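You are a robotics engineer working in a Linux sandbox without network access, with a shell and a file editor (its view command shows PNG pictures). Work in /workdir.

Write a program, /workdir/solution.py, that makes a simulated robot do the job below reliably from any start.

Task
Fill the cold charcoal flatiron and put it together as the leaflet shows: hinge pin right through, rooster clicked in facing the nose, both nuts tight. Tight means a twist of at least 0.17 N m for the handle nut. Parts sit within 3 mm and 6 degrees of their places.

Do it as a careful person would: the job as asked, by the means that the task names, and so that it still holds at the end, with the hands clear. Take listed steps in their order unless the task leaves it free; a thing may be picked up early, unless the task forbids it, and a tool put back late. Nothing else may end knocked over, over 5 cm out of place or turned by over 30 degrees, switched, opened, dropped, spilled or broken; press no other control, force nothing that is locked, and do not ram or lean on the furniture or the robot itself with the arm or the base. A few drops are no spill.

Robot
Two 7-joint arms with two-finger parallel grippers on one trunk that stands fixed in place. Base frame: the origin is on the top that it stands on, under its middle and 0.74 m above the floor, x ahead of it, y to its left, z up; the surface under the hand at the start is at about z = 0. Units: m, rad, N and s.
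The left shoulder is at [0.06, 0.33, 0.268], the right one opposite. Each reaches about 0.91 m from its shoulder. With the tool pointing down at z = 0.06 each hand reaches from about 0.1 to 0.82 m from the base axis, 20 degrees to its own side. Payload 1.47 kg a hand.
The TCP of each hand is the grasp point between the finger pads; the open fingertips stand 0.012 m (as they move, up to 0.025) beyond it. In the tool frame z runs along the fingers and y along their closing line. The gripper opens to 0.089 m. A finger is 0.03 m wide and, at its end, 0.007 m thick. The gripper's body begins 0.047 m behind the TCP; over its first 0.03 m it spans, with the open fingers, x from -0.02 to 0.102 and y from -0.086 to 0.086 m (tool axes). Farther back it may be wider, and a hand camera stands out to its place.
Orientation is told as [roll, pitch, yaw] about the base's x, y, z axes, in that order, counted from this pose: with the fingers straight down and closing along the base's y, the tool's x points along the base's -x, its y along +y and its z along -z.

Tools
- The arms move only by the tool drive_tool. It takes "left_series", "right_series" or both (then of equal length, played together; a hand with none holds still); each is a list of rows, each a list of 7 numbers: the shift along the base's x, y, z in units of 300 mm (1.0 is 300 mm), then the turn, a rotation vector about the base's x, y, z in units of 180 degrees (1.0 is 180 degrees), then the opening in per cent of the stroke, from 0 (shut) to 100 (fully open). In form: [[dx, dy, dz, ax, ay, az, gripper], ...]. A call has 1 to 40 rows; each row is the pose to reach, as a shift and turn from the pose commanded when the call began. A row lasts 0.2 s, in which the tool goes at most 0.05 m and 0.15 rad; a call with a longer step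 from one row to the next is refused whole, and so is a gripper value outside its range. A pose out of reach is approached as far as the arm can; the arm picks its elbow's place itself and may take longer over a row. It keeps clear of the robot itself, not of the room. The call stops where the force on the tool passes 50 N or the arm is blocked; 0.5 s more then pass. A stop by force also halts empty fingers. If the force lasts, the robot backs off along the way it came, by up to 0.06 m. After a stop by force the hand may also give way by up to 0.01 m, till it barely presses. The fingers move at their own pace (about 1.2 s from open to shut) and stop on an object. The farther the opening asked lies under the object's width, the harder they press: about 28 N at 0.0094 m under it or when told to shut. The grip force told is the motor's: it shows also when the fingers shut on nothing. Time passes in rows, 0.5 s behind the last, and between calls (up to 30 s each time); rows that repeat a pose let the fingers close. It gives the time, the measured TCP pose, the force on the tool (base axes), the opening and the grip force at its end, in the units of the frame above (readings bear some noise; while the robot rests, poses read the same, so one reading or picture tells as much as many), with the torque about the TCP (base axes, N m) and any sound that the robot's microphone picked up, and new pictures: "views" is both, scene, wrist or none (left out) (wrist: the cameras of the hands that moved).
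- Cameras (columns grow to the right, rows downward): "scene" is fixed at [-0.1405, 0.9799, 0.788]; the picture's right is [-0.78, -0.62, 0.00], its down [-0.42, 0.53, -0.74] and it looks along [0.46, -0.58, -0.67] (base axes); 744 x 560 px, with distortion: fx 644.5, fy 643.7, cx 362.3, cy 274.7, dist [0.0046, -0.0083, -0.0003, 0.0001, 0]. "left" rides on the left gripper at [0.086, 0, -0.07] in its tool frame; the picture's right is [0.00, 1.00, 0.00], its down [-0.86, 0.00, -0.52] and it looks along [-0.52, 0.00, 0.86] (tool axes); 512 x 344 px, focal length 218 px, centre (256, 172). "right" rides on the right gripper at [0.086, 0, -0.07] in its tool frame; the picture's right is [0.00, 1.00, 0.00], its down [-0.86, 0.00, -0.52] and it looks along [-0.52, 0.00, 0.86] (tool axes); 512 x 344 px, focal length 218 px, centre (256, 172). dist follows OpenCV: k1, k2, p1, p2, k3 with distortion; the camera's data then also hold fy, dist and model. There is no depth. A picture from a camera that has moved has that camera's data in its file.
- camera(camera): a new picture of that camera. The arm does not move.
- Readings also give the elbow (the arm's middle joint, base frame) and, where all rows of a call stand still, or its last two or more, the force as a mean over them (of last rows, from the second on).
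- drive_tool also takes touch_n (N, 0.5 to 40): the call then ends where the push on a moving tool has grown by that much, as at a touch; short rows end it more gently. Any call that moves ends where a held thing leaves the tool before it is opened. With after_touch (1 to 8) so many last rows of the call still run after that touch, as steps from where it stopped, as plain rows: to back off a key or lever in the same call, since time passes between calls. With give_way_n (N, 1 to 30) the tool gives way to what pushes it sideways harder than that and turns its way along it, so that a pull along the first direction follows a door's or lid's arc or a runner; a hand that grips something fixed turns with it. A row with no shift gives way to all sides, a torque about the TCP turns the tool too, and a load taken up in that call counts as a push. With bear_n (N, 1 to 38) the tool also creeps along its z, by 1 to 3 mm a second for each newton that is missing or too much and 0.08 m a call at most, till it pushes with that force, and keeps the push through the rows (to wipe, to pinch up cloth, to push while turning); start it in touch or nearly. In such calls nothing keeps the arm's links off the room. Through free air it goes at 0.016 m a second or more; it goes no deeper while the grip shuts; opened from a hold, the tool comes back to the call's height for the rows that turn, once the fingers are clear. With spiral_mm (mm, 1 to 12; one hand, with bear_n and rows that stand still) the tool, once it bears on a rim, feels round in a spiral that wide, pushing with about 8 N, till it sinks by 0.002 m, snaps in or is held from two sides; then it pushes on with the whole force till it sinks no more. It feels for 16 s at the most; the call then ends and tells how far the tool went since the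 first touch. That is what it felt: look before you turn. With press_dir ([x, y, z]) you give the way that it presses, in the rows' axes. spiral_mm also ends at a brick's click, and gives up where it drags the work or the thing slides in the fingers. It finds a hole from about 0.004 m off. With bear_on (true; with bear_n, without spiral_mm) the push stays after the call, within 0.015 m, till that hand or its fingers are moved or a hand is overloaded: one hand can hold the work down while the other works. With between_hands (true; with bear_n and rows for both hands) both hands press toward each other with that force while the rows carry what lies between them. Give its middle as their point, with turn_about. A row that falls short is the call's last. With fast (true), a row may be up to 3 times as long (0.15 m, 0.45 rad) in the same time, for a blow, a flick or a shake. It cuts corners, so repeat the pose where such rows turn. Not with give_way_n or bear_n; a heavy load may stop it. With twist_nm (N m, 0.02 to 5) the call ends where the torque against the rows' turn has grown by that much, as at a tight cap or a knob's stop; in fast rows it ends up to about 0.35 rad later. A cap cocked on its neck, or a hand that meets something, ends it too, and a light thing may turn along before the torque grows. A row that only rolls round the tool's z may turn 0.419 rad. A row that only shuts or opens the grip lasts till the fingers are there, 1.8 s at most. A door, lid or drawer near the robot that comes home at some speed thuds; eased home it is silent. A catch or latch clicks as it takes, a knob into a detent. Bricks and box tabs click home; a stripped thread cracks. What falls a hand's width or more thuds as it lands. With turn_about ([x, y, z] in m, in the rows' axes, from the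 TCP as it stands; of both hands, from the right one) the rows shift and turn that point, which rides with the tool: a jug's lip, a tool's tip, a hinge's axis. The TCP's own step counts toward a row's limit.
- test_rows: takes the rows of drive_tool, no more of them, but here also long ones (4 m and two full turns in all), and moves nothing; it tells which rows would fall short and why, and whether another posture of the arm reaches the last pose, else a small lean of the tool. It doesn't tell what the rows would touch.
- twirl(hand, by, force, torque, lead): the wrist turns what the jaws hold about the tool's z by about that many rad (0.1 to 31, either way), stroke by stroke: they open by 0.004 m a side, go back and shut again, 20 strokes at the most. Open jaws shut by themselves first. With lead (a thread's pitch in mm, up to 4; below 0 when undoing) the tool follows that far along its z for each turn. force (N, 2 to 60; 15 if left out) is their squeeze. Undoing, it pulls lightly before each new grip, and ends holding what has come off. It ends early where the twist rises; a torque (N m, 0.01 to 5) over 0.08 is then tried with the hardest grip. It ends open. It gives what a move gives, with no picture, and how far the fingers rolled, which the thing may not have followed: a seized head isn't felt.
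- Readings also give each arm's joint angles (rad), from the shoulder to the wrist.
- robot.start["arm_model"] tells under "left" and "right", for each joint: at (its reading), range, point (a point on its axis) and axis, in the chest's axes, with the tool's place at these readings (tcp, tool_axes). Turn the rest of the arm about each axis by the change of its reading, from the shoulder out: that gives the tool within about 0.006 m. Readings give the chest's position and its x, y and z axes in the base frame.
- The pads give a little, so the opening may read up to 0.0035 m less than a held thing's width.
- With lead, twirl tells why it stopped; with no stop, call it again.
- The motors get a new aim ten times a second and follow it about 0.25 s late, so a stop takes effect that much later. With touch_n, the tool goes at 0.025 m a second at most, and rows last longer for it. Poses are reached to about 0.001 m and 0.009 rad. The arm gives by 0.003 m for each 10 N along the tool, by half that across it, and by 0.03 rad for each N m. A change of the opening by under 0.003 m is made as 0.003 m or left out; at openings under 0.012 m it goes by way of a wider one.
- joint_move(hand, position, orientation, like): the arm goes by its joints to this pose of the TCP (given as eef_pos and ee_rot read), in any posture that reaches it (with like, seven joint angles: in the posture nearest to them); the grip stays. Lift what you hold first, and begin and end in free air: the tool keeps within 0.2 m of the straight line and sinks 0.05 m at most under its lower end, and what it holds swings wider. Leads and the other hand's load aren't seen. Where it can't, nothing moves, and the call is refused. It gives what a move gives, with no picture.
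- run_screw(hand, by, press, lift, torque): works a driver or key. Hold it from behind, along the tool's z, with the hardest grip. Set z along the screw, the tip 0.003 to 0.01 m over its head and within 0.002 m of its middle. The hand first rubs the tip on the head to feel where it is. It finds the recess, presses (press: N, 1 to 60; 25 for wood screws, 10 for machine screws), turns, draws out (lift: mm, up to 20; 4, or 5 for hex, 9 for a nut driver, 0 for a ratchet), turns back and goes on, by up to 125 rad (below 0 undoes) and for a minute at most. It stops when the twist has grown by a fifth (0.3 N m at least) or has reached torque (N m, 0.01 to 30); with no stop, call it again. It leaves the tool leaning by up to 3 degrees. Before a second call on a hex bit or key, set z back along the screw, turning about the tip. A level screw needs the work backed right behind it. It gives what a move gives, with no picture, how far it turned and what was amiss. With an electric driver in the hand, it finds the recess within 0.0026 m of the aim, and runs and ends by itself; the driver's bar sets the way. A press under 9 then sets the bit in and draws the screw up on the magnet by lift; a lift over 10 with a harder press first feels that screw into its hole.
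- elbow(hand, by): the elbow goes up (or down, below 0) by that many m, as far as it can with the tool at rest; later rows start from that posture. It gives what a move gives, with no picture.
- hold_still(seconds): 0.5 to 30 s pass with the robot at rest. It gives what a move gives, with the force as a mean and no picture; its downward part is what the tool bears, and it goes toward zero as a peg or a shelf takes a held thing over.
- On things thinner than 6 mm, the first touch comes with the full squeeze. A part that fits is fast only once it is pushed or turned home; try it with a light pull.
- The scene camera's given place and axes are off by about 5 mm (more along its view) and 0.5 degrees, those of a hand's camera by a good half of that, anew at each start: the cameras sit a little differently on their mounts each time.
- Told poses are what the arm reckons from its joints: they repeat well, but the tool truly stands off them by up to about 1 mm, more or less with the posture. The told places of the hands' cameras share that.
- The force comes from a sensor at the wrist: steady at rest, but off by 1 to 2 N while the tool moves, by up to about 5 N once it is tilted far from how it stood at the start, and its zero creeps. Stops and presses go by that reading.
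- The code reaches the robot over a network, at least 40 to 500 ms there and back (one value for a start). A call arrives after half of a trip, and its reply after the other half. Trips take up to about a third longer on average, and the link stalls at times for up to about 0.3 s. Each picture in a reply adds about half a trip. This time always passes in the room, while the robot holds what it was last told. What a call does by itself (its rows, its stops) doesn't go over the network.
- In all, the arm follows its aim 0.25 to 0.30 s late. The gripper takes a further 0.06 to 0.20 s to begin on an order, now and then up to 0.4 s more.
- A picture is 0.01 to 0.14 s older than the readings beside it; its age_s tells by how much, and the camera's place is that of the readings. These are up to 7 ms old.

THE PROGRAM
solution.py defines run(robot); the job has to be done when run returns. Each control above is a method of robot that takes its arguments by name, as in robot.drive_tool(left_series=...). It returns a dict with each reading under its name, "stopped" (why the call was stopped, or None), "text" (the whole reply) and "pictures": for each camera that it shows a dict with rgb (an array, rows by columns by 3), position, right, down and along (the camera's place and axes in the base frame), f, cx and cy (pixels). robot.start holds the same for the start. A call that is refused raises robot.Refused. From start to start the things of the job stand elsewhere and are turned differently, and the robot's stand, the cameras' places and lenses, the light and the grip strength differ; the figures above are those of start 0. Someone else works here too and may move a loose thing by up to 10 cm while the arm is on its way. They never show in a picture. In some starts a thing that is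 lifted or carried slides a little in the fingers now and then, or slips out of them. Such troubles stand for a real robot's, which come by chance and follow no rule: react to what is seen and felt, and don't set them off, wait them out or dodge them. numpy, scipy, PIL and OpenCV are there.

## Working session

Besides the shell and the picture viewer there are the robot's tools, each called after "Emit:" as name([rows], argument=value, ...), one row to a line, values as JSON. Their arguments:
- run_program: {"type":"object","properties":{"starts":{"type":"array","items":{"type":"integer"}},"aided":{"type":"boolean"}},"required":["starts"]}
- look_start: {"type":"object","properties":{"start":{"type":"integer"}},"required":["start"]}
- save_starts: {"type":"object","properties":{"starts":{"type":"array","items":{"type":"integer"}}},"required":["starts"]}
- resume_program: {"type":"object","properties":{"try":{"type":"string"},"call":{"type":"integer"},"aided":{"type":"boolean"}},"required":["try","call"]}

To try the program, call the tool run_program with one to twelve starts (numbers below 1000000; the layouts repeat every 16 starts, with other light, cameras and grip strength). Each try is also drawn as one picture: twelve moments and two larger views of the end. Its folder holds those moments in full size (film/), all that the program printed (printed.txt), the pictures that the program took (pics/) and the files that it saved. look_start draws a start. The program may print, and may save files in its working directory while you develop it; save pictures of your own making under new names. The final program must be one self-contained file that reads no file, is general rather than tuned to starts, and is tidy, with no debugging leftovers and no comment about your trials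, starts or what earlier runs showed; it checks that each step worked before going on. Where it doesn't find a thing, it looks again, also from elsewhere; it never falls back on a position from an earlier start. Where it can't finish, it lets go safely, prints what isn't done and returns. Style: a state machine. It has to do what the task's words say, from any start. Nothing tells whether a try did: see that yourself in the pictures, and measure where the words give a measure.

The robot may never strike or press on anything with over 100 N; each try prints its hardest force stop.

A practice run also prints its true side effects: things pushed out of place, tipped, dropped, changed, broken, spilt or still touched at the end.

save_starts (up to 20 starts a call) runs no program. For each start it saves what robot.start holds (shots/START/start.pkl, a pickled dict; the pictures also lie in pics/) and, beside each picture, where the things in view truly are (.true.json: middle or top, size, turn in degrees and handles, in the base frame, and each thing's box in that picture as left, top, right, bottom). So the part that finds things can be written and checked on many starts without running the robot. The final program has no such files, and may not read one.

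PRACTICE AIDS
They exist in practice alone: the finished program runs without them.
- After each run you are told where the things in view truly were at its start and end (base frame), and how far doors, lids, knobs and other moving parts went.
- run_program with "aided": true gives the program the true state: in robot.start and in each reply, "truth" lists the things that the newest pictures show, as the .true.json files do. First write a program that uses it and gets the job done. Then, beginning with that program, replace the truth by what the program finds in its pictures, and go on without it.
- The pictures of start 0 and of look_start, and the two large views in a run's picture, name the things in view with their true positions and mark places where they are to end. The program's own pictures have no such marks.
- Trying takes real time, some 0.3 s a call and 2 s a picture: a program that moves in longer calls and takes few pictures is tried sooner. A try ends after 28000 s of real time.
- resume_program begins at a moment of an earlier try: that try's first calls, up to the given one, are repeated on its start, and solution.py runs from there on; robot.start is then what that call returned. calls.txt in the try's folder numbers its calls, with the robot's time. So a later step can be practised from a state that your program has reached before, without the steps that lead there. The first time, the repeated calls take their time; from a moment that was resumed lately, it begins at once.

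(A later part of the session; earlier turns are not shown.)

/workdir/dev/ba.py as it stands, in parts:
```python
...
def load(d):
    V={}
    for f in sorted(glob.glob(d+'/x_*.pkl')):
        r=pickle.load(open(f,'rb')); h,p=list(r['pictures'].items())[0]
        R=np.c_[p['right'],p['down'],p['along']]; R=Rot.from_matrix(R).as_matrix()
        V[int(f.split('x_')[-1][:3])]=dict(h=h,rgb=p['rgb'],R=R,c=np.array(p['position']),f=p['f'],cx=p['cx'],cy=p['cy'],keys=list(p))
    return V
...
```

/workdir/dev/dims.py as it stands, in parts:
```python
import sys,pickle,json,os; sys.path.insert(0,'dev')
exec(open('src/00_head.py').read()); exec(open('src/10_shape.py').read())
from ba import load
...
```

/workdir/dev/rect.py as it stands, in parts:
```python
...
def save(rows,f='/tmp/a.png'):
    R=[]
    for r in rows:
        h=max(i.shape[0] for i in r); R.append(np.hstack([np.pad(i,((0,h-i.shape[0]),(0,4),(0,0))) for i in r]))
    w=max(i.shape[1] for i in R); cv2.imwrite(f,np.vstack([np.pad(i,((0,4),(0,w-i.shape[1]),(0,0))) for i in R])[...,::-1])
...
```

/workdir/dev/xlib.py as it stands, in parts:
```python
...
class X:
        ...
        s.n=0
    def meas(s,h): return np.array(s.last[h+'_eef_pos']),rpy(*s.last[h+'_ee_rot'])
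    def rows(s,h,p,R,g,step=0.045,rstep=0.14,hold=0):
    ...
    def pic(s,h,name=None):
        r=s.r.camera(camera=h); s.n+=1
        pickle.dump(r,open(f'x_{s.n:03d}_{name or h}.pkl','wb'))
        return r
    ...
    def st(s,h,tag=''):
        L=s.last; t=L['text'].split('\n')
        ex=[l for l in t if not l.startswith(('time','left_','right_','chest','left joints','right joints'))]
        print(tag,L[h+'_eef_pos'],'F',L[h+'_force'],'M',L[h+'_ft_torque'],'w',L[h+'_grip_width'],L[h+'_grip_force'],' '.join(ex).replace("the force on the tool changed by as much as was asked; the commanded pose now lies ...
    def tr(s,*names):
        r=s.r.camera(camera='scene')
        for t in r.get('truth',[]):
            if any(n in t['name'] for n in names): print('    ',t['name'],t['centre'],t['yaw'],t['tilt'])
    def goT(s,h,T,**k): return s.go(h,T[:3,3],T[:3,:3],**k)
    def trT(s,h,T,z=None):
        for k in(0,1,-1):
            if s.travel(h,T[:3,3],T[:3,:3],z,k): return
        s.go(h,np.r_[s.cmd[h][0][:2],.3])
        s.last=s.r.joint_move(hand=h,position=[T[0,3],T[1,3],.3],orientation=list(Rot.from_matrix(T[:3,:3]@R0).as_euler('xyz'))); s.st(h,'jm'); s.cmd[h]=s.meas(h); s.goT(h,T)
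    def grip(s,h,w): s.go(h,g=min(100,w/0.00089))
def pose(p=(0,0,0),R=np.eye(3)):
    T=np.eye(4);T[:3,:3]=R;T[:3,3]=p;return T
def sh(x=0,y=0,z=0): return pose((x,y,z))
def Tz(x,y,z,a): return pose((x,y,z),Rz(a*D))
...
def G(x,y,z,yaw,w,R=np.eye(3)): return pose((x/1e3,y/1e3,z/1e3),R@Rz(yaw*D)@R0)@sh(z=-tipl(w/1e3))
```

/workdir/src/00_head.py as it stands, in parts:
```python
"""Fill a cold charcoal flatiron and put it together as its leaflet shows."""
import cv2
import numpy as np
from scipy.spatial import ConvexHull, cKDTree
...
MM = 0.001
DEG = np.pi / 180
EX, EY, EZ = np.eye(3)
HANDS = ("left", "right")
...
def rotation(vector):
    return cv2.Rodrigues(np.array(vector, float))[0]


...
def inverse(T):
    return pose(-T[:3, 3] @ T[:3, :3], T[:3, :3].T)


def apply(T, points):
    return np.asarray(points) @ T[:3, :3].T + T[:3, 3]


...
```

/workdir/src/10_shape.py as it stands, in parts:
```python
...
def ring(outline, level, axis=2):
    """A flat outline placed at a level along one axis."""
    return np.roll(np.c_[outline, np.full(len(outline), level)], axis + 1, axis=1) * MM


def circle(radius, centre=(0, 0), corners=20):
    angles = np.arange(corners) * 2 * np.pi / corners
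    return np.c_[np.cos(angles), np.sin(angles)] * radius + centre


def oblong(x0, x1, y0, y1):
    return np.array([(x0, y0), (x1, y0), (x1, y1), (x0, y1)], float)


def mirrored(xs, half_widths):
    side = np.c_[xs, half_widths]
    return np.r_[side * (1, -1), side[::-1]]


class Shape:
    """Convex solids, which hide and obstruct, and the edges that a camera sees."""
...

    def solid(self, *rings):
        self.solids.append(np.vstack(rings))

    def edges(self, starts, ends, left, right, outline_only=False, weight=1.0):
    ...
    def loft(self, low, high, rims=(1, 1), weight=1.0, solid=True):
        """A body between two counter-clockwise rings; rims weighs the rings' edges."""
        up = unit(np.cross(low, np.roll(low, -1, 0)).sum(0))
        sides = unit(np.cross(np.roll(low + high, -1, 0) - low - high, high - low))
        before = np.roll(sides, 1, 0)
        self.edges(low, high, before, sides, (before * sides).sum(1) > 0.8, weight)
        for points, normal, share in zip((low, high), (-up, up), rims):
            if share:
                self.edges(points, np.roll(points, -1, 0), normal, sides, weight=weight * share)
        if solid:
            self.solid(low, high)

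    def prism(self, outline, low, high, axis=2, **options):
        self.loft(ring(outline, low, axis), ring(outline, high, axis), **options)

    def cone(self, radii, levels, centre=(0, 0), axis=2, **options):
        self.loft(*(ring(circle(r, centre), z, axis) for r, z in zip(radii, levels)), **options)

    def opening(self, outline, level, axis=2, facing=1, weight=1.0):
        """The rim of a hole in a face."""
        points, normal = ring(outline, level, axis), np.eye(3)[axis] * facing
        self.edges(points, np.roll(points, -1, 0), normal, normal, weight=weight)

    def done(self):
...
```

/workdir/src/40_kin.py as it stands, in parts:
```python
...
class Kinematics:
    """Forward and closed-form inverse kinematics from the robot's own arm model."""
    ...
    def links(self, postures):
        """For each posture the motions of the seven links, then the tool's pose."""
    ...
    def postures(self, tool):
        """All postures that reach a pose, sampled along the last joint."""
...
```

Emit:
resume_program(try="015_start2", call=270, aided=true)

```text
start 2: the program ran to its end; ended at 482 s after 48 calls; force stops 0; side effects: coal handle is still touched; picture: runs/016_start2/film.png
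truly, at the start (base frame, m): fire grate middle [0.199, 0.522, 0.023], turned 36.0 degrees; charcoal briquette middle [0.389, 0.446, 0.021], turned -46.0 degrees; charcoal briquette middle [0.31, 0.577, 0.021], turned -176.0 degrees; charcoal briquette middle [0.208, 0.285, 0.021], turned -21.0 degrees; flatiron lid middle [0.218, 0.058, 0.061], turned 69.0 degrees; hinge pin middle [0.422, 0.145, 0.026], turned -90.0 degrees; heat shield middle [0.423, 0.218, 0.015], turned 179.0 degrees; wooden handle middle [0.377, 0.025, 0.02], turned -90.0 degrees; rooster latch middle [0.452, 0.516, 0.017], turned 151.0 degrees; handle nut middle [0.516, -0.004, 0.007], turned -73.0 degrees; handle nut middle [0.465, -0.026, 0.016], turned -95.0 degrees; charcoal flatiron leaflet middle [0.618, 0.316, 0.133], turned -93.0 degrees; charcoal flatiron work board middle [0.342, 0.3, 0.017], turned -90.0 degrees; flatiron body middle [0.292, 0.299, 0.05], turned -90.0 degrees
truly, at the end (base frame, m): charcoal briquette middle [0.386, 0.535, 0.021], turned -47.0 degrees; charcoal briquette middle [0.208, 0.285, 0.021], turned -21.0 degrees; flatiron lid middle [0.291, 0.3, 0.118], turned -90.0 degrees; hinge pin middle [0.287, 0.204, 0.079], turned -90.0 degrees; heat shield middle [0.292, 0.294, 0.095], turned 90.0 degrees; wooden handle middle [0.292, 0.294, 0.146], turned -90.0 degrees; rooster latch middle [0.292, 0.383, 0.087], turned -90.0 degrees; handle nut middle [0.516, -0.004, 0.007], turned -73.0 degrees; flatiron body middle [0.292, 0.3, 0.05], turned -90.0 degrees; charcoal flatiron work board middle [0.342, 0.3, 0.017], turned -90.0 degrees; charcoal flatiron leaflet middle [0.618, 0.316, 0.133], turned -93.0 degrees
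.1588] F [0.2, 0.3, 0.7] M [-0.02, 0.04, 0.01] w 0.05 26.4 stopped in row 8 (left hand): touch
try 0.7 0.7 -0.5 [0.2911, 0.2947, 0.1522] F [0.3, 0.1, 0.1] M [-0.01, 0.04, 0.0] w 0.05 26.8 
side (1, 0) 0.8 [0.2918, 0.2953, 0.1521] F [0.6, 0.4, 0.1] M [-0.04, 0.09, 0.0] w 0.05 26.7 
side (1, 0) 1.6 [0.2926, 0.2948, 0.1517] F [-1.9, -0.4, 0.2] M [0.02, 0.15, 0.04] w 0.05 27.1 
side (-1, 0) 0.8 [0.2909, 0.2945, 0.1523] F [2.1, -0.3, -0.1] M [-0.01, -0.01, -0.01] w 0.05 27.0 
side (-1, 0) 1.6 [0.2904, 0.2948, 0.1524] F [3.9, -0.3, -0.1] M [-0.04, -0.01, 0.08] w 0.05 26.8 
side (0, 1) 0.8 [0.2914, 0.2953, 0.152] F [0.5, 0.3, -0.2] M [-0.04, 0.08, 0.0] w 0.05 26.4 
side (0, 1) 1.6 [0.2911, 0.2956, 0.152] F [1.2, -2.5, -0.1] M [-0.05, 0.07, -0.01] w 0.05 27.1 
side (0, -1) 0.8 [0.2918, 0.2939, 0.1524] F [0.2, 0.5, -0.3] M [-0.06, 0.04, 0.0] w 0.05 26.2 
side (0, -1) 1.6 [0.2913, 0.2935, 0.1523] F [0.9, 3.1, 0.0] M [0.02, 0.04, -0.03] w 0.05 27.3 
down 10 [0.2917, 0.2947, 0.1419] F [0.4, 0.2, -0.1] M [-0.02, 0.05, 0.0] w 0.05 26.9 
down 20 [0.2913, 0.2947, 0.1319] F [0.3, 0.2, 0.1] M [-0.02, 0.05, 0.0] w 0.05 27.1 
down 30 [0.2913, 0.295, 0.1219] F [0.6, 0.1, 0.4] M [-0.01, 0.09, 0.0] w 0.05 26.8 
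down 35 [0.2916, 0.2951, 0.1173] F [0.2, 0.3, -0.3] M [-0.05, 0.04, 0.01] w 0.05 26.6 
STOP [0.0003 0.0001 0.0007]
down 40 [0.292, 0.2947, 0.1129] F [0.5, 0.2, 0.3] M [-0.06, 0.08, 0.0] w 0.05 26.6 stopped in row 5 (left hand): touch
     heat shield [0.292, 0.294, 0.095] 90.0 0
     flatiron body [0.292, 0.3, 0.05] -90.0 0
open [0.292, 0.2947, 0.1129] F [0.4, 0.3, 0.3] M [-0.05, 0.07, -0.01] w 0.0601 0.1 
     heat shield [0.292, 0.294, 0.095] 90.0 0
gripped [0.3774, 0.0248, 0.0372] F [-0.7, -0.4, 2.2] M [-0.17, 0.04, -0.06] w 0.0281 27.5 
     wooden handle [0.377, 0.025, 0.02] -90.0 0
     wooden handle [0.377, 0.026, 0.06] -90.0 0
     wooden handle [0.292, 0.294, 0.188] -90.0 0
down 30 [0.2918, 0.2932, 0.1933] F [0.4, -0.4, -0.6] M [0.07, 0.06, 0.0] w 0.0281 27.9 
down 20 [0.2919, 0.2935, 0.1828] F [0.2, -0.1, -0.1] M [0.02, 0.03, 0.0] w 0.0281 27.9 
down 10 [0.2918, 0.2938, 0.1731] F [0.1, -0.1, -0.3] M [0.02, 0.03, 0.01] w 0.0281 27.4 
down 0 [0.2919, 0.2936, 0.1629] F [0.2, -0.1, -0.5] M [0.03, 0.04, 0.01] w 0.0281 28.1 
STOP [0.0004 0.0001 0.0031]
down -3 [0.2919, 0.2937, 0.1629] F [0.2, -0.1, 0.5] M [0.03, 0.03, 0.02] w 0.0281 27.7 stopped in row 4 (right hand): touch
     wooden handle [0.292, 0.294, 0.146] -90.0 0
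     flatiron body [0.292, 0.3, 0.05] -90.0 0
```

```bash
cd /workdir; head -14 runs/016_start2/printed.txt; tail -1 runs/016_start2/calls.txt
```

```text
STOP [-0.0005 -0.0001  0.0026]
try 0.7 0 -0.3 [0.2912, 0.2938, 0.1548] F [0.2, 0.4, -0.4] M [-0.03, 0.04, 0.0] w 0.05 27.2 stopped in row 15 (left hand): touch
STOP [-0.0003 -0.0001  0.0056]
try 1.4 0 -0.3 [0.2921, 0.2938, 0.1578] F [-0.4, 0.0, -0.3] M [0.01, 0.06, -0.03] w 0.05 26.5 stopped in row 7 (left hand): touch
STOP [ 0.0007 -0.0001  0.0066]
try 0.7 0 -1 [0.2924, 0.2938, 0.1588] F [0.2, 0.3, 0.7] M [-0.02, 0.04, 0.01] w 0.05 26.4 stopped in row 8 (left hand): touch
try 0.7 0.7 -0.5 [0.2911, 0.2947, 0.1522] F [0.3, 0.1, 0.1] M [-0.01, 0.04, 0.0] w 0.05 26.8 
side (1, 0) 0.8 [0.2918, 0.2953, 0.1521] F [0.6, 0.4, 0.1] M [-0.04, 0.09, 0.0] w 0.05 26.7 
side (1, 0) 1.6 [0.2926, 0.2948, 0.1517] F [-1.9, -0.4, 0.2] M [0.02, 0.15, 0.04] w 0.05 27.1 
side (-1, 0) 0.8 [0.2909, 0.2945, 0.1523] F [2.1, -0.3, -0.1] M [-0.01, -0.01, -0.01] w 0.05 27.0 
side (-1, 0) 1.6 [0.2904, 0.2948, 0.1524] F [3.9, -0.3, -0.1] M [-0.04, -0.01, 0.08] w 0.05 26.8 
side (0, 1) 0.8 [0.2914, 0.2953, 0.152] F [0.5, 0.3, -0.2] M [-0.04, 0.08, 0.0] w 0.05 26.4 
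side (0, 1) 1.6 [0.2911, 0.2956, 0.152] F [1.2, -2.5, -0.1] M [-0.05, 0.07, -0.01] w 0.05 27.1 
side (0, -1) 0.8 [0.2918, 0.2939, 0.1524] F [0.2, 0.5, -0.3] M [-0.06, 0.04, 0.0] w 0.05 26.2 
318 482.1 s camera
```

```bash
cd /workdir; cat > dev/e13.py <<'EOF'
def run(robot):
    x=X(robot)
    B=Tz(.2915,.2998,.009,-90); h='right'
    T=pose(*x.meas(h))
    for d in((1,0),(-1,0),(0,1),(0,-1)):
        x.goT(h,sh(z=.003)@T); x.goT(h,sh(d[0]*3/1e3,d[1]*3/1e3,.003)@T,step=.0003,touch_n=2); x.st(h,f'side {d}')
    x.goT(h,T); x.grip(h,.04); x.goT(h,sh(z=.05)@T)
    N=Tz(.465,-.026,.009,-90); g=G(0,0,3,0,25); T=N@g
    x.trT(h,sh(z=.04)@T,.21); x.goT(h,T,step=.004,touch_n=3); x.grip(h,0); x.st(h,'gripped'); x.goT(h,sh(z=.04)@T); x.tr('nut')
    T=B@sh(.0522,0,.160)@g
    x.trT(h,sh(z=.015)@T,.21); x.pic(h,'nut'); x.tr('nut')
    x.goT(h,sh(z=-.012)@T,step=.0005,touch_n=2); x.st(h,'down'); x.tr('nut'); x.pic(h,'nut')
EOF
cat dev/xlib.py dev/e13.py > solution.py
```

```text
(no output)
```

Emit:
resume_program(try="016_start2", call=318, aided=true)

```text
start 2: the program crashed; ended at 510 s after 22 calls; force stops 0; side effects: coal nut2 is still touched; picture: runs/017_start2/film.png
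truly, at the start (base frame, m): fire grate middle [0.199, 0.522, 0.023], turned 36.0 degrees; charcoal briquette middle [0.389, 0.446, 0.021], turned -46.0 degrees; charcoal briquette middle [0.31, 0.577, 0.021], turned -176.0 degrees; charcoal briquette middle [0.208, 0.285, 0.021], turned -21.0 degrees; flatiron lid middle [0.218, 0.058, 0.061], turned 69.0 degrees; hinge pin middle [0.422, 0.145, 0.026], turned -90.0 degrees; heat shield middle [0.423, 0.218, 0.015], turned 179.0 degrees; wooden handle middle [0.377, 0.025, 0.02], turned -90.0 degrees; rooster latch middle [0.452, 0.516, 0.017], turned 151.0 degrees; handle nut middle [0.516, -0.004, 0.007], turned -73.0 degrees; handle nut middle [0.465, -0.026, 0.016], turned -95.0 degrees; charcoal flatiron leaflet middle [0.618, 0.316, 0.133], turned -93.0 degrees; charcoal flatiron work board middle [0.342, 0.3, 0.017], turned -90.0 degrees; flatiron body middle [0.292, 0.299, 0.05], turned -90.0 degrees
truly, at the end (base frame, m): charcoal briquette middle [0.386, 0.535, 0.021], turned -47.0 degrees; charcoal briquette middle [0.208, 0.285, 0.021], turned -21.0 degrees; flatiron lid middle [0.292, 0.3, 0.118], turned -90.0 degrees; hinge pin middle [0.287, 0.204, 0.079], turned -90.0 degrees; heat shield middle [0.292, 0.294, 0.095], turned 90.0 degrees; wooden handle middle [0.292, 0.294, 0.146], turned -90.0 degrees; rooster latch middle [0.292, 0.383, 0.087], turned -90.0 degrees; handle nut middle [0.516, -0.004, 0.007], turned -73.0 degrees; handle nut middle [0.292, 0.248, 0.191], turned -95.0 degrees; flatiron body middle [0.292, 0.3, 0.05], turned -90.0 degrees; charcoal flatiron work board middle [0.342, 0.3, 0.017], turned -90.0 degrees; charcoal flatiron leaflet middle [0.618, 0.316, 0.133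], turned -93.0 degrees
STOP [-0.0026 -0.0001  0.0001]
side (1, 0) [0.2923, 0.2936, 0.1657] F [-1.1, -0.2, -0.3] M [0.04, 0.0, -0.04] w 0.0281 27.9 stopped in row 9 (right hand): touch
STOP [ 0.0018 -0.0002  0.0003]
side (-1, 0) [0.2907, 0.2935, 0.1659] F [1.3, -0.6, -0.4] M [0.07, 0.02, -0.04] w 0.0281 28.0 stopped in row 9 (right hand): touch
STOP [ 0.0005 -0.0021 -0.0004]
side (0, 1) [0.2924, 0.2946, 0.1652] F [0.1, -2.6, -0.1] M [0.01, 0.0, 0.01] w 0.0281 28.0 stopped in row 5 (right hand): touch
STOP [-0.0012  0.0021  0.0002]
side (0, -1) [0.2907, 0.2928, 0.1658] F [0.1, -0.1, -0.6] M [0.05, 0.02, 0.01] w 0.0281 27.4 stopped in row 8 (right hand): touch
gripped [0.4655, -0.026, 0.0372] F [-0.1, -0.1, 0.3] M [0.01, 0.0, 0.01] w 0.0248 27.3 
     handle nut [0.516, -0.004, 0.007] -73.0 0
     handle nut [0.516, -0.004, 0.007] -73.0 0
     handle nut [0.292, 0.248, 0.191] -95.0 0
Traceback (most recent call last):
  File "solution.py", line 106, in run
    x.goT(h,sh(z=-.012)@T,step=.0005,touch_n=2); x.st(h,'down'); x.tr('nut'); x.pic(h,'nut')
    ~~~~~^^^^^^^^^^^^^^^^^^^^^^^^^^^^^^^^^^^^^^
  File "solution.py", line 82, in goT
    def goT(s,h,T,**k): return s.go(h,T[:3,3],T[:3,:3],**k)
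                               ~~~~^^^^^^^^^^^^^^^^^^^^^^^^
  File "solution.py", line 28, in go
    s.last=s.r.drive_tool(**{h+'_series':s.rows(h,p,R,g,step,rstep,hold)},**kw)
           ~~~~~~~~~~~~~~^^^^^^^^^^^^^^^^^^^^^^^^^^^^^^^^^^^^^^^^^^^^^^^^^^^^^^
Refused: the rows must be a list of 1 to 40 entries
```

```bash
cd /workdir; tail -2 runs/017_start2/calls.txt; cat > dev/e14.py <<'EOF'
def run(robot):
    x=X(robot)
    B=Tz(.2915,.2998,.009,-90); h='right'
    g=G(0,0,3,0,25)
    T=B@sh(.0522,0,.160)@g
    x.goT(h,sh(z=.004)@T)
    x.goT(h,sh(z=-.012)@T,step=.0005,touch_n=2); x.st(h,'down'); x.tr('nut'); x.pic(h,'nut')
    for i in range(6):
        t=time.time()
        x.last=robot.twirl(hand=h,by=6.3 if i==0 else 20,force=20,torque=0.25,lead=1.0); x.st(h,'tw'); print(x.last['time'],round(time.time()-t),x.last['right_joint angles'][6],{k:v for k,v in x.last.items() if not k.startswith(('left_','right_','text','chest','time'))}); x.tr('nut')
        if x.last['stopped'] or 'twist' in x.last['text'].replace('no twist',''): break
EOF
cat dev/xlib.py dev/e14.py > solution.py
```

```text
338 509.4 s camera
339 509.5 s camera
```

Emit:
resume_program(try="017_start2", call=339, aided=true)

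```text
start 2: the program ran to its end; ended at 681 s after 10 calls; force stops 0; side effects: none; picture: runs/018_start2/film.png
truly, at the start (base frame, m): fire grate middle [0.199, 0.522, 0.023], turned 36.0 degrees; charcoal briquette middle [0.389, 0.446, 0.021], turned -46.0 degrees; charcoal briquette middle [0.31, 0.577, 0.021], turned -176.0 degrees; charcoal briquette middle [0.208, 0.285, 0.021], turned -21.0 degrees; flatiron lid middle [0.218, 0.058, 0.061], turned 69.0 degrees; hinge pin middle [0.422, 0.145, 0.026], turned -90.0 degrees; heat shield middle [0.423, 0.218, 0.015], turned 179.0 degrees; wooden handle middle [0.377, 0.025, 0.02], turned -90.0 degrees; rooster latch middle [0.452, 0.516, 0.017], turned 151.0 degrees; handle nut middle [0.516, -0.004, 0.007], turned -73.0 degrees; handle nut middle [0.465, -0.026, 0.016], turned -95.0 degrees; charcoal flatiron leaflet middle [0.618, 0.316, 0.133], turned -93.0 degrees; charcoal flatiron work board middle [0.342, 0.3, 0.017], turned -90.0 degrees; flatiron body middle [0.292, 0.299, 0.05], turned -90.0 degrees
truly, at the end (base frame, m): charcoal briquette middle [0.386, 0.535, 0.021], turned -47.0 degrees; charcoal briquette middle [0.208, 0.285, 0.021], turned -21.0 degrees; flatiron lid middle [0.292, 0.3, 0.118], turned -90.0 degrees; hinge pin middle [0.287, 0.204, 0.079], turned -91.0 degrees; heat shield middle [0.292, 0.294, 0.095], turned 90.0 degrees; wooden handle middle [0.292, 0.294, 0.146], turned -90.0 degrees; rooster latch middle [0.292, 0.383, 0.087], turned -90.0 degrees; handle nut middle [0.516, -0.004, 0.007], turned -73.0 degrees; handle nut middle [0.292, 0.248, 0.164], turned -108.0 degrees; flatiron body middle [0.292, 0.3, 0.05], turned -90.0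 degrees; charcoal flatiron work board middle [0.342, 0.3, 0.017], turned -90.0 degrees; charcoal flatiron leaflet middle [0.618, 0.316, 0.133], turned -93.0 degrees; folded green pouch middle [0.26, 0.9, 0.009], turned -86.0 degrees; folded orange pouch middle [0.16, 0.865, 0.009], turned -96.0 degrees
, 0.033], 'yaw': -90.0, 'tilt': 0, 'foot_top_z': [0.0, 0.033]}, {'name': 'charcoal flatiron leaflet', 'centre': [0.618, 0.316, 0.133], 'size': [0.42, 0.193, 0.265], 'yaw': -93.0, 'tilt': 0, 'foot_top_z': [0.0, 0.265]}], 'pictures': {}}
     handle nut [0.516, -0.004, 0.007] -73.0 0
     handle nut [0.292, 0.248, 0.166] 63.0 0
tw [0.2918, 0.247, 0.1859] F [0.3, 0.3, 0.5] M [-0.04, 0.04, 0.0] w 0.0374 0.1 fingers rolled: 14.818 strokes: 7 stopped: the twist at the wrist rose to the torque asked for
680.8 116 1.52 {'stopped': 'the twist at the wrist rose to the torque asked for', 'fingers rolled': 14.818, 'strokes': 7, 'truth': [{'name': 'charcoal briquette', 'centre': [0.386, 0.535, 0.021], 'size': [0.028, 0.054, 0.024], 'yaw': -47.0, 'tilt': 0, 'foot_top_z': [0.009, 0.033]}, {'name': 'charcoal briquette', 'centre': [0.208, 0.285, 0.021], 'size': [0.028, 0.054, 0.024], 'yaw': -21.0, 'tilt': 0, 'foot_top_z': [0.009, 0.033]}, {'name': 'flatiron lid', 'centre': [0.292, 0.3, 0.118], 'size': [0.21, 0.094, 0.103], 'yaw': -90.0, 'tilt': 0, 'foot_top_z': [0.066, 0.169]}, {'name': 'hinge pin', 'centre': [0.287, 0.204, 0.079], 'size': [0.015, 0.015, 0.06], 'yaw': -91.0, 'tilt': 90, 'foot_top_z': [0.071, 0.087]}, {'name': 'heat shield', 'centre': [0.292, 0.294, 0.095], 'size': [0.122, 0.05, 0.011], 'yaw': 90.0, 'tilt': 0, 'foot_top_z': [0.089, 0.1]}, {'name': 'wooden handle', 'centre': [0.292, 0.294, 0.146], 'size': [0.132, 0.028, 0.022], 'yaw': -90.0, 'tilt': 0, 'foot_top_z': [0.135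, 0.157]}, {'name': 'rooster latch', 'centre': [0.292, 0.383, 0.087], 'size': [0.037, 0.018, 0.06], 'yaw': -90.0, 'tilt': 0, 'foot_top_z': [0.057, 0.117]}, {'name': 'handle nut', 'centre': [0.516, -0.004, 0.007], 'size': [0.025, 0.025, 0.014], 'yaw': -73.0, 'tilt': 0, 'foot_top_z': [0.0, 0.014]}, {'name': 'handle nut', 'centre': [0.292, 0.248, 0.164], 'size': [0.025, 0.025, 0.014], 'yaw': -108.0, 'tilt': 0, 'foot_top_z': [0.157, 0.171]}, {'name': 'flatiron body', 'centre': [0.292, 0.3, 0.05], 'size': [0.211, 0.094, 0.081], 'yaw': -90.0, 'tilt': 0, 'foot_top_z': [0.009, 0.09]}, {'name': 'charcoal flatiron work board', 'centre': [0.342, 0.3, 0.017], 'size': [0.75, 0.28, 0.033], 'yaw': -90.0, 'tilt': 0, 'foot_top_z': [0.0, 0.033]}, {'name': 'charcoal flatiron leaflet', 'centre': [0.618, 0.316, 0.133], 'size': [0.42, 0.193, 0.265], 'yaw': -93.0, 'tilt': 0, 'foot_top_z': [0.0, 0.265]}], 'pictures': {}}
     handle nut [0.516, -0.004, 0.007] -73.0 0
     handle nut [0.292, 0.248, 0.164] -108.0 0
```

```bash
cd /workdir; cut -c1-220 runs/018_start2/printed.txt | grep -v 0.516; tail -1 runs/018_start2/calls.txt
```

```text
STOP [-0.0001 -0.0003  0.006 ]
down [0.2914, 0.2473, 0.1909] F [0.5, 0.1, -0.5] M [0.04, 0.07, 0.02] w 0.0248 28.2 stopped in row 22 (right hand): touch
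     handle nut [0.292, 0.248, 0.17] -95.0 0
tw [0.2915, 0.2476, 0.1905] F [-0.3, -0.1, 0.1] M [0.02, -0.04, 0.02] w 0.0382 0.1 fingers rolled: 6.301 strokes: 3
537.2 36 2.272 {'stopped': None, 'fingers rolled': 6.301, 'strokes': 3, 'truth': [{'name': 'charcoal briquette', 'centre': [0.386, 0.535, 0.021], 'size': [0.028, 0.054, 0.024], 'yaw': -47.0, 'tilt': 0, 'foot_top_z': [0.0
     handle nut [0.292, 0.248, 0.169] -96.0 0
tw [0.2918, 0.2481, 0.1882] F [0.3, 0.1, 0.5] M [-0.01, 0.06, 0.01] w 0.0382 0.1 fingers rolled: 16.057 strokes: 6
604.4 99 2.644 {'stopped': None, 'fingers rolled': 16.057, 'strokes': 6, 'truth': [{'name': 'charcoal briquette', 'centre': [0.386, 0.535, 0.021], 'size': [0.028, 0.054, 0.024], 'yaw': -47.0, 'tilt': 0, 'foot_top_z': [0.
     handle nut [0.292, 0.248, 0.166] 63.0 0
tw [0.2918, 0.247, 0.1859] F [0.3, 0.3, 0.5] M [-0.04, 0.04, 0.0] w 0.0374 0.1 fingers rolled: 14.818 strokes: 7 stopped: the twist at the wrist rose to the torque asked for
680.8 116 1.52 {'stopped': 'the twist at the wrist rose to the torque asked for', 'fingers rolled': 14.818, 'strokes': 7, 'truth': [{'name': 'charcoal briquette', 'centre': [0.386, 0.535, 0.021], 'size': [0.028, 0.054, 0
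     handle nut [0.292, 0.248, 0.164] -108.0 0
349 681.0 s camera
```

```bash
cd /workdir; cat > /tmp/k.py <<'EOF'
import pickle
exec(open('src/00_head.py').read()); exec(open('src/40_kin.py').read())
np.set_printoptions(precision=3,suppress=True,linewidth=150)
s=pickle.load(open('shots/2/start.pkl','rb'))
for h in HANDS:
    K=Kinematics(s,h); print(K.low,K.high)
    L=K.links(np.zeros(7))[0]
    print([ (apply(L[i],K.pivots[i])-K.shoulder).round(3).tolist() for i in range(7)]); print([(L[i][:3,:3]@K.axes[i]).round(2).tolist() for i in range(7)]); print(L[7][:3,3]-K.shoulder,L[7][:3,:3].round(2).tolist())
K=Kinematics(s,'left')
D0=np.diag([-1.,1,-1])
for z in(.04,.22):
 for r in(.09,.12,.15,.18,.22,.3,.45,.6):
  o=[]
  for lean in(-20,0,20,40):
    T=pose(K.shoulder*(1,1,0)+(r,0,z),rotation(EY*lean*DEG)@rotation(EZ*np.pi)@D0)
    q=K.postures(T); q=q[abs(q[:,2])<1.6] if len(q) else q
    n=q[abs(q[:,4])<1.5]; t=q[abs(q[:,4])>=1.5]
    o.append(f"{lean}: "+(str(n[np.argmin(abs(n[:,2]))][[1,2,3,4,5]].round(1)) if len(n) else '-')+(str(t[np.argmin(abs(t[:,2]))][[1,2,3,4,5]].round(1)) if len(t) else '-'))
  print(z,r,' | '.join(o).replace('  ',' '))
for i in range(16):
    s=pickle.load(open(f'shots/{i}/start.pkl','rb')); print(i,*[np.array(s[h+k]).round(2) for h in HANDS for k in('_eef_pos','_ee_rot')],np.array(s['left_joint angles']).round(1))
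EOF
python3 /tmp/k.py
```

```text
[-3.054 -2.025 -3.054 -0.052 -3.054 -1.658 -3.054] [3.054 2.059 3.054 3.159 3.054 3.107 3.054]
[[0.0, 0.0, 0.0], [0.0, 0.0, 0.0], [0.0, -0.0, 0.293], [0.052, -0.0, 0.293], [-0.025, -0.0, 0.636], [-0.025, -0.0, 0.636], [-0.101, 0.0, 0.733]]
[[0.0, 0.0, -1.0], [0.0, 1.0, 0.0], [-0.0, -0.0, -1.0], [0.0, 1.0, -0.0], [-0.0, -0.0, -1.0], [-0.0, 1.0, 0.0], [-0.0, 0.0, -1.0]]
[-0.101  0.     0.882] [[-1.0, -0.0, 0.0], [0.0, -1.0, -0.0], [0.0, -0.0, 1.0]]
[-3.054 -2.025 -3.054 -0.052 -3.054 -1.658 -3.054] [3.054 2.059 3.054 3.159 3.054 3.107 3.054]
[[0.0, 0.0, 0.0], [0.0, 0.0, 0.0], [0.0, -0.0, 0.293], [0.053, -0.0, 0.293], [-0.025, -0.0, 0.635], [-0.025, -0.0, 0.635], [-0.101, -0.0, 0.733]]
[[0.0, 0.0, 1.0], [0.0, 1.0, 0.0], [0.0, 0.0, 1.0], [0.0, 1.0, 0.0], [-0.0, -0.0, 1.0], [0.0, 1.0, 0.0], [-0.0, -0.0, 1.0]]
[-0.101  0.     0.882] [[-1.0, -0.0, -0.0], [0.0, -1.0, -0.0], [-0.0, -0.0, 1.0]]
0.04 0.09 -20: -- | 0: -[-0.4 0.2 3. -3. -0.5] | 20: [-1.6 1.4 3.1 1.2 1.8][ 0.1 -0.8 2.8 -3. -0.6] | 40: [-0.2 0.  3.  0.  1.1][ 0.5 -0.3 2.5 -3. -0.9]
0.04 0.12 -20: -- | 0: -[-0.2 0.2 2.9 -3. -0.4] | 20: [-0.7 -0.5 3.1 -0.4 1. ][ 0.2 -0.6 2.7 -3. -0.7] | 40: [-0.1 0.  2.9 0.  1.1][ 0.5 -0.3 2.4 -3. -0.9]
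0.04 0.15 -20: -- | 0: -[-0.1 0.4 2.8 -3. -0.4] | 20: [-0.4 0.  3.1 0.  0.9][ 0.2 -0.4 2.6 -3. -0.7] | 40: [-0.  0.  2.8 0.  1.1][ 0.6 -0.3 2.3 -3. -1. ]
0.04 0.18 -20: -[-0.4 0.  3.  3. -0.2] | 0: -[-0.1 0.9 2.7 -3. -0.4] | 20: [-0.3 0.  3.  0.  0.8][ 0.3 0.3 2.5 3. -0.7] | 40: [ 0.1 -0.  2.7 0.  1.1][ 0.6 -0.2 2.2 -3. -1. ]
0.04 0.22 -20: [-1.5 1.5 3.1 -1.3 -1.5][-0.2 0.  2.9 3. -0.1] | 0: [-0.5 0.  3.1 0.  0.5][ 0.1 -0.8 2.6 -3. -0.5] | 20: [-0.2 0.  2.8 0.  0.8][ 0.4 -0.3 2.3 -3. -0.8] | 40: [ 0.2 -0.  2.5 0.  1.2][ 0.7 -0.2 2. -3. -1.1]
0.04 0.3 -20: [-0.2 0.  3.1 0. -0.1][-0.1 0.  2.8 1.9 -0.1] | 0: [-0.1 0.  2.9 0.  0.4][ 0.3 -0.2 2.3 -3. -0.6] | 20: [ 0.1 -0.  2.5 0.  0.9][ 0.6 -0.2 2. -3. -0.9] | 40: [ 0.4 -0.  2.2 0.  1.3][ 0.9 -0.2 1.7 -3. -1.3]
0.04 0.45 -20: [ 0.2 -0.  2.6 0. -0. ][ 0.4 -0.1 2.1 -3. -0.3] | 0: [ 0.3 -0.  2.3 0.  0.6][ 0.7 -0.2 1.7 -3. -0.8] | 20: [ 0.5 -0.  2.  0.  1.1][ 1. -0.2 1.1 -2.9 -1.3] | 40: [ 0.8 -0.  1.5 0.  1.6]-
0.04 0.6 -20: [ 0.5 -0.  2.  0.  0.2][ 0.9 -0.1 1.3 -3. -0.7] | 0: [ 0.7 -0.  1.7 0.  0.8][-1.9 -1.2 1.6 -2.  2. ] | 20: [ 1. -0.  1.1 0.  1.4][-2. -0.5 1. -2.6 2.4] | 40: --
0.22 0.09 -20: [-2.  0.  2.9 -0.1 2.6][-1.3 -0.  2.9 2.8 -1.4] | 0: [-1.6 0.  2.9 0.  1.8][-0.9 0.1 2.7 -3. -1.3] | 20: [-1.1 0.  2.8 0.  1.8][-0.5 0.4 2.6 -3. -1.3] | 40: [-0.7 0.  2.7 0.  1.9][-1.2 1.2 2.6 -2.8 -1.6]
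0.22 0.12 -20: -[-1.1 0.  2.8 -3. -1.1] | 0: [-1.5 0.  2.9 0.  1.7][-0.7 0.2 2.7 -3. -1.2] | 20: [-1.  0.  2.8 0.  1.7][-0.4 0.5 2.5 -3. -1.3] | 40: [-0.6 0.  2.6 0.  1.8][-1.1 1.3 2.5 -2.8 -1.6]
0.22 0.15 -20: [-1.9 0.  3.1 0.  1.6][-1.  0.  2.8 -3. -1. ] | 0: [-1.3 0.  2.9 0.  1.6][-0.6 0.2 2.6 -3. -1.1] | 20: [-0.9 0.  2.7 0.  1.6][-0.3 0.6 2.4 -3. -1.3] | 40: [-0.5 0.  2.5 0.  1.8][ 0.3 1.3 2.3 3. -1.5]
0.22 0.18 -20: [-1.7 0.  3.1 0.  1.4][-0.8 -0.1 2.7 3. -0.9] | 0: [-1.1 0.  2.9 0.  1.4][-0.5 -0.2 2.5 3. -1.1] | 20: [-0.7 0.  2.6 0.  1.6][-0.2 0.9 2.3 -3. -1.3] | 40: [-0.4 0.  2.5 0.  1.8][ 0.3 -1.1 2.2 -3. -1.5]
0.22 0.22 -20: [-1.4 0.  3.  0.  1.2][-0.7 0.1 2.6 -3. -0.9] | 0: [-0.9 0.  2.8 0.  1.3][-0.3 0.3 2.4 -3. -1.1] | 20: [-0.6 0.  2.5 0.  1.5][-1.  1.2 2.3 -2.5 -1.6] | 40: [-0.2 0.  2.3 0.  1.7][ 0.4 -0.7 2. -3. -1.5]
0.22 0.3 -20: [-0.9 0.  2.9 0.  0.8][-0.4 0.2 2.4 -3. -0.8] | 0: [-0.6 0.  2.6 0.  1.1][-0.1 1.1 2.1 -3. -1.1] | 20: [-0.3 0.  2.3 0.  1.4][ 0.3 -0.6 1.9 -3. -1.4] | 40: [ 0. -0.  2.  0.  1.8]-
0.22 0.45 -20: [-0.3 0.  2.5 0.  0.6][ 0.2 -0.6 1.9 -3. -0.8] | 0: [-0.1 0.  2.1 0.  1.1][ 0.5 -0.3 1.5 -3. -1.2] | 20: [ 0.2 -0.  1.7 0.  1.5][-2. -0.3 1.6 -1.9 3. ] | 40: [ 0.6 -0.  1.3 0.  2. ][-1.9 -0.2 1.2 -1.9 3.1]
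0.22 0.6 -20: [ 0.2 -0.  1.9 0.  0.7][ 0.8 -0.3 1. -2.9 -1.1] | 0: [ 0.5 -0.  1.5 0.  1.2][-2. -0.2 1.5 -2.9 2.6] | 20: [ 1. -0.  0.5 0.  2. ]- | 40: --
0 [0.42 0.5  0.27] [0. 0. 0.] [0.39 0.03 0.33] [0. 0. 0.] [-0.7 -0.3  0.2  2.2  0.1  1.2  2.7]
1 [0.07 0.73 0.32] [ 0. -0.  0.] [0.46 0.08 0.29] [0. 0. 0.] [-1.5 -0.3 -0.   2.1 -0.   1.3  1.6]
2 [0.4  0.48 0.36] [0. 0. 0.] [0.46 0.07 0.27] [0. 0. 0.] [-0.6 -0.4  0.2  2.   0.1  1.5  2.7]
3 [0.39 0.52 0.35] [0. 0. 0.] [0.46 0.08 0.28] [0. 0. 0.] [-0.8 -0.3  0.2  2.   0.1  1.4  2.6]
4 [0.35 0.5  0.34] [ 0. -0.  0.] [0.46 0.02 0.29] [0. 0. 0.] [-0.9 -0.5  0.3  2.2  0.2  1.5  2.4]
5 [0.07 0.73 0.3 ] [0. 0. 0.] [0.39 0.05 0.3 ] [ 0. -0.  0.] [-1.5 -0.3 -0.   2.1 -0.   1.3  1.6]
6 [0.07 0.73 0.3 ] [0. 0. 0.] [0.39 0.06 0.37] [0. 0. 0.] [-1.5 -0.3 -0.   2.1 -0.   1.3  1.6]
7 [0.36 0.54 0.36] [0. 0. 0.] [0.53 0.01 0.27] [0. 0. 0.] [-0.7 -0.4  0.1  2.   0.   1.5  2.5]
8 [0.07 0.73 0.32] [-0.  0.  0.] [0.39 0.03 0.32] [0. 0. 0.] [-1.5 -0.3 -0.   2.  -0.   1.4  1.6]
9 [0.07 0.73 0.34] [0. 0. 0.] [0.39 0.06 0.35] [0. 0. 0.] [-1.5 -0.3 -0.   2.  -0.   1.4  1.6]
10 [0.07 0.73 0.33] [0. 0. 0.] [0.46 0.01 0.36] [0. 0. 0.] [-1.5 -0.3 -0.   2.  -0.   1.4  1.6]
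11 [0.37 0.52 0.33] [0. 0. 0.] [0.39 0.05 0.29] [ 0.  0. -0.] [-0.8 -0.4  0.2  2.1  0.1  1.4  2.5]
12 [0.07 0.73 0.37] [0. 0. 0.] [0.46 0.03 0.33] [-0.  0.  0.] [-1.5 -0.3 -0.   1.9 -0.   1.5  1.6]
13 [0.07 0.73 0.31] [-0.  0.  0.] [0.5  0.03 0.29] [0. 0. 0.] [-1.5 -0.3 -0.   2.1 -0.   1.3  1.6]
14 [0.19 0.71 0.31] [0. 0. 0.] [0.39 0.05 0.31] [0. 0. 0.] [-1.2 -0.3 -0.   2.1 -0.   1.3  1.9]
15 [0.36 0.28 0.32] [ 0. -0. -0.] [ 0.49 -0.02  0.36] [0. 0. 0.] [ 1.1 -0.8 -0.6  2.3 -0.4  1.5 -2.5]
```

```bash
cd /workdir; cat > src/20_parts.py <<'EOF'


SOLE = ([-105.8, -88, -70, -45, -15, 20, 55, 84.3], [0.8, 14.7, 25.8, 36.8, 43.9, 46.9, 46.4, 42.9])
POSTS = (-39.8, 52.2)
NOSE_HOLE = -83.2
HINGE = (71, 95.7)
BOARD_TOP = 9 * MM
SOCKET = (-120, 75)
CRADLE = (155, 80)


def body_shape():
    s = Shape()
    s.prism(mirrored(*SOLE), 0, 62, rims=(0.2, 1), solid=False)
    xs = [-68, -45, -15, 20, 55, 79.4]
    outer = np.interp(xs, *SOLE)
    inner = outer - 5.1 * np.array([1.12, 1.06, 1.01, 1, 1, 1])
    s.opening(mirrored(xs, inner), 62)
    s.opening(circle(4, (NOSE_HOLE, 0)), 62)
    s.block(mirrored(*SOLE), 0, 12)
    s.block(mirrored(SOLE[0][:3], SOLE[1][:3]), 0, 62)
    s.block(oblong(79.4, 84.3, -42.9, 42.9), 0, 62)
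    for side in (1, -1):
        for i in range(5):
            s.block([(xs[j], side * w[j]) for j in (i, i + 1) for w in (inner, outer)], 0, 62)
        faces = sorted((side * 12.9, side * 20.6))
        s.prism(oblong(85.4, 105.2, *faces), 46.6, 81)
        for y, facing in zip(faces, (-1, 1)):
            s.opening(circle(3.7, HINGE), y, 1, facing)
    return s.done()


def lid_shape():
    s = Shape()
    s.prism(mirrored(*SOLE), 5, 11, rims=(0.5, 1))
    s.block(mirrored([-66, -15, 20, 78], [20, 37, 40, 36]), 0, 5)
    for x in POSTS:
        s.prism(circle(9, (x, 0)), 11, 23)
        s.prism(circle(5.5, (x, 0)), 23, 69)
        s.prism(circle(3, (x, 0)), 69, 103, rims=(0, 1))
    s.prism(np.array([(11, 74.4), (22.5, 74.4), (22.5, 104.5), (6.3, 104.5), (6.3, 85.3)]), -12, 12, 1)
    s.opening(circle(5.1, (NOSE_HOLE, 0)), 11)
    return s.done()


def grate_shape():
    s = Shape()
    s.prism(mirrored([-72, -50, -20, 15, 48, 72], [19.9, 30.1, 37, 39.9, 39.4, 36.6]), 6, 10, rims=(0.3, 1))
    s.block(mirrored([-58, 60], [18, 30]), 0, 6)
    for x in (-34.5, -0.5, 33.5, 67.5):
        s.prism(oblong(x - 2, x + 2, -28, 28), 10, 16, weight=0.2)
    s.prism(oblong(-2.5, 1.5, -12, 12), 16, 36, rims=(0, 1), weight=0.5)
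    for x in (-50, -25, -11, 9, 23, 43, 57):
        s.opening(oblong(x - 1.7, x + 1.7, -21, 21), 10, weight=0.5)
    return s.done()


def briquette_shape():
    s = Shape()
    s.prism(circle(13.86, corners=6), -27, 27, 0)
    for side in (1, -1):
        s.opening(circle(3), side * 27, 0, side)
    return s.done()


def pin_shape():
    s = Shape(1.5)
    s.prism(circle(7.7), -30, -17.3, 0)
    s.prism(circle(3), -17.3, 25, 0, rims=(0, 0))
    s.cone((3, 1.3), (25, 30), axis=0, rims=(0, 1))
    return s.done()


def rooster_shape():
    s = Shape(1.5)
    outline = np.array([
        (3.5, -3.6), (3.5, 3.7), (9.9, 3.6), (12.4, 8.8), (17.1, 15.5), (24.9, 19), (33.6, 17.9),
        (37.4, 12.9), (34.6, 8.1), (27.1, 5.9), (24.1, 1), (25.9, -3.7), (33, -4.7), (38.1, -4.1),
        (37.8, -6.7), (40.9, -8.9), (37.4, -10.7), (38.9, -13.7), (34.5, -13.8), (31.9, -18.2),
        (29.3, -13.3), (19.8, -14.7), (12.8, -10.5), (9.9, -3)])
    s.prism(outline[::-1], -3.5, 3.5, 1, solid=False)
    for piece in ([0, 1, 2, 23], [2, 3, 4, 9, 10, 21, 22, 23], [4, 5, 6, 7, 8, 9],
                  [10, 11, 12, 13, 15, 17, 20, 21], [18, 19, 20]):
        s.block(outline[piece], -3.5, 3.5, 1)
    s.prism(circle(9), 0, 3)
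    s.prism(circle(3.7), -17, 0, rims=(0, 0))
    s.cone((1.5, 3.7), (-21, -17), rims=(1, 0))
    return s.done()


def shield_shape():
    s = Shape()
    s.prism(oblong(-61, 61, -23, 23), 0, 2, rims=(0, 0.5))
    for y in (-25, 23):
        s.prism(oblong(-61, 61, y, y + 2), 0, 11, rims=(0.5, 0.7))
    for x in (-46, 46):
        s.opening(circle(6.2, (x, 0)), 2, weight=2)
    return s.done()


def handle_shape():
    s = Shape()
    s.prism(mirrored([-66, -64.4, -60.6, 60.6, 64.4, 66], [8.6, 12.4, 14, 14, 12.4, 8.6]), 1.5, 20.5)
    s.block(oblong(-62, 62, -11, 11), 0, 22)
    for x in (-46, 46):
        s.opening(circle(4.5, (x, 0)), 22, weight=2)
    return s.done()


def nut_shape():
    s = Shape(1.5)
    s.prism(circle(12.3), 0, 14)
    s.opening(circle(3.2), 14)
    return s.done()


def board_shape():
    s = Shape(5)
    s.prism(oblong(-375, 375, -140, 140), 0, 9, rims=(0, 1))
    s.prism(oblong(-12.5, 12.5, -12.5, 12.5) + SOCKET, 9, 33, weight=2)
    s.opening(oblong(-4.5, 4.5, -4.5, 4.5) + SOCKET, 33, weight=4)
    s.block(oblong(-4, 4, -29, -18) + CRADLE, 9, 18)
    s.block(oblong(-6.5, 6.5, -10, 20) + CRADLE, 9, 23)
    return s.done()


def leaflet_shape():
    s = Shape(8)
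    sheet = [(-210, -97, 0), (210, -97, 0), (210, 38, 265), (-210, 38, 265)]
    s.loft((np.array(sheet) + (0, 4, -2)) * MM, np.array(sheet) * MM, rims=(0, 1))
    s.block([(0, 0), (38, 250), (97, 0)], -210, 210, 0)
    return s.done()


def fingertip(width):
    """How far the fingertips stand beyond the TCP at this opening."""
    return np.sqrt(0.055 ** 2 - (width / 2 - 0.009) ** 2) - 0.030


@cache
def gripper_shape(millimetres):
    s = Shape(4)
    pad, tip = millimetres / 2, fingertip(millimetres * MM) / MM
    for side in (1, -1):
        def section(half_width, near, far, z):
            return ring(oblong(-half_width, half_width, *sorted((side * near, side * far))), z)
        s.loft(section(15, pad, pad + 7, tip - 37), section(15, pad, pad + 7, tip))
        s.loft(section(8, pad + 7, pad + 13, tip - 38), section(8, pad + 7, pad + 12.7, tip - 9))
        s.loft(section(15, pad + 4, pad + 38, tip - 62), section(15, pad + 2, pad + 18, tip - 39))
        s.loft(section(17, 15, 45 + pad / 2, -77), section(17, pad + 4, pad + 41, tip - 62))
    s.prism(oblong(-20, 20, -30, 30), -77, -47)
    s.prism(oblong(-38, 38, -52, 52), -150, -77)
    s.loft(ring(oblong(30, 60, -12, 12), -135), ring(oblong(70, 104, -18, 18), -90))
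    s.prism(oblong(70, 104, -18, 18), -90, -62)
    return s.done()
EOF
python3 - <<'EOF'
import re
p='src/10_shape.py'; s=open(p).read()
s=s.replace('''    def solid(self, *rings):
        self.solids.append(np.vstack(rings))
''','''    def block(self, outline, low, high, axis=2):
        """A solid whose edges are not looked for."""
        self.solids.append(np.r_[ring(outline, low, axis), ring(outline, high, axis)])
''').replace("self.solid(low, high)","self.solids.append(np.r_[low, high])")
open(p,'w').write(s)
p='src/00_head.py'; s=open(p).read()
s=s.replace('import cv2\n','from dataclasses import dataclass, field\nfrom functools import cache, cached_property\nfrom itertools import product\n\nimport cv2\n')
open(p,'w').write(s)
EOF
cat > /tmp/m.py <<'EOF'
import sys,pickle,glob; sys.path.insert(0,'dev')
for f in('00_head','10_shape','20_parts'): exec(open(f'src/{f}.py').read())
from rect import save
a=.5435; M=pose((.086,0,-.07),np.c_[[0,1,0],[-np.cos(a),0,-np.sin(a)],[-np.sin(a),0,np.cos(a)]])
def ov(f,w):
    im=cv2.imread(f)[...,::-1].copy(); im=(255*(im/255)**.6).astype('uint8')
    for s in gripper_shape(w).solids[:9]:
        Q=apply(inverse(M),s); uv=Q[:,:2]/Q[:,2:]*217.9+(255.5,171.5); cv2.polylines(im,[cv2.convexHull(uv.round().astype('i'))],1,(0,255,0))
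    return im[180:]
save([[ov('shots/2/pics/000_right.png',89),ov('runs/015_start2/pics/298_left.png',64)],[ov('runs/013_start2/pics/244_left.png',36),ov('runs/014_start2/pics/263_left.png',25)],[ov('runs/007_start2/pics/194_right.png',15),ov('runs/014_start2/pics/271_left.png',8)]])
for f in(body_shape,lid_shape,grate_shape,briquette_shape,pin_shape,rooster_shape,shield_shape,handle_shape,nut_shape,board_shape,leaflet_shape,lambda:gripper_shape(30)): s=f(); print(f.__name__,len(s.points),len(s.planes))
EOF
python3 /tmp/m.py
```

```text
body_shape 1258 104
lid_shape 2244 167
grate_shape 1074 50
briquette_shape 244 8
pin_shape 900 66
rooster_shape 736 101
shield_shape 610 18
handle_shape 388 20
nut_shape 320 22
board_shape 488 24
leaflet_shape 182 11
<lambda> 1240 72
```

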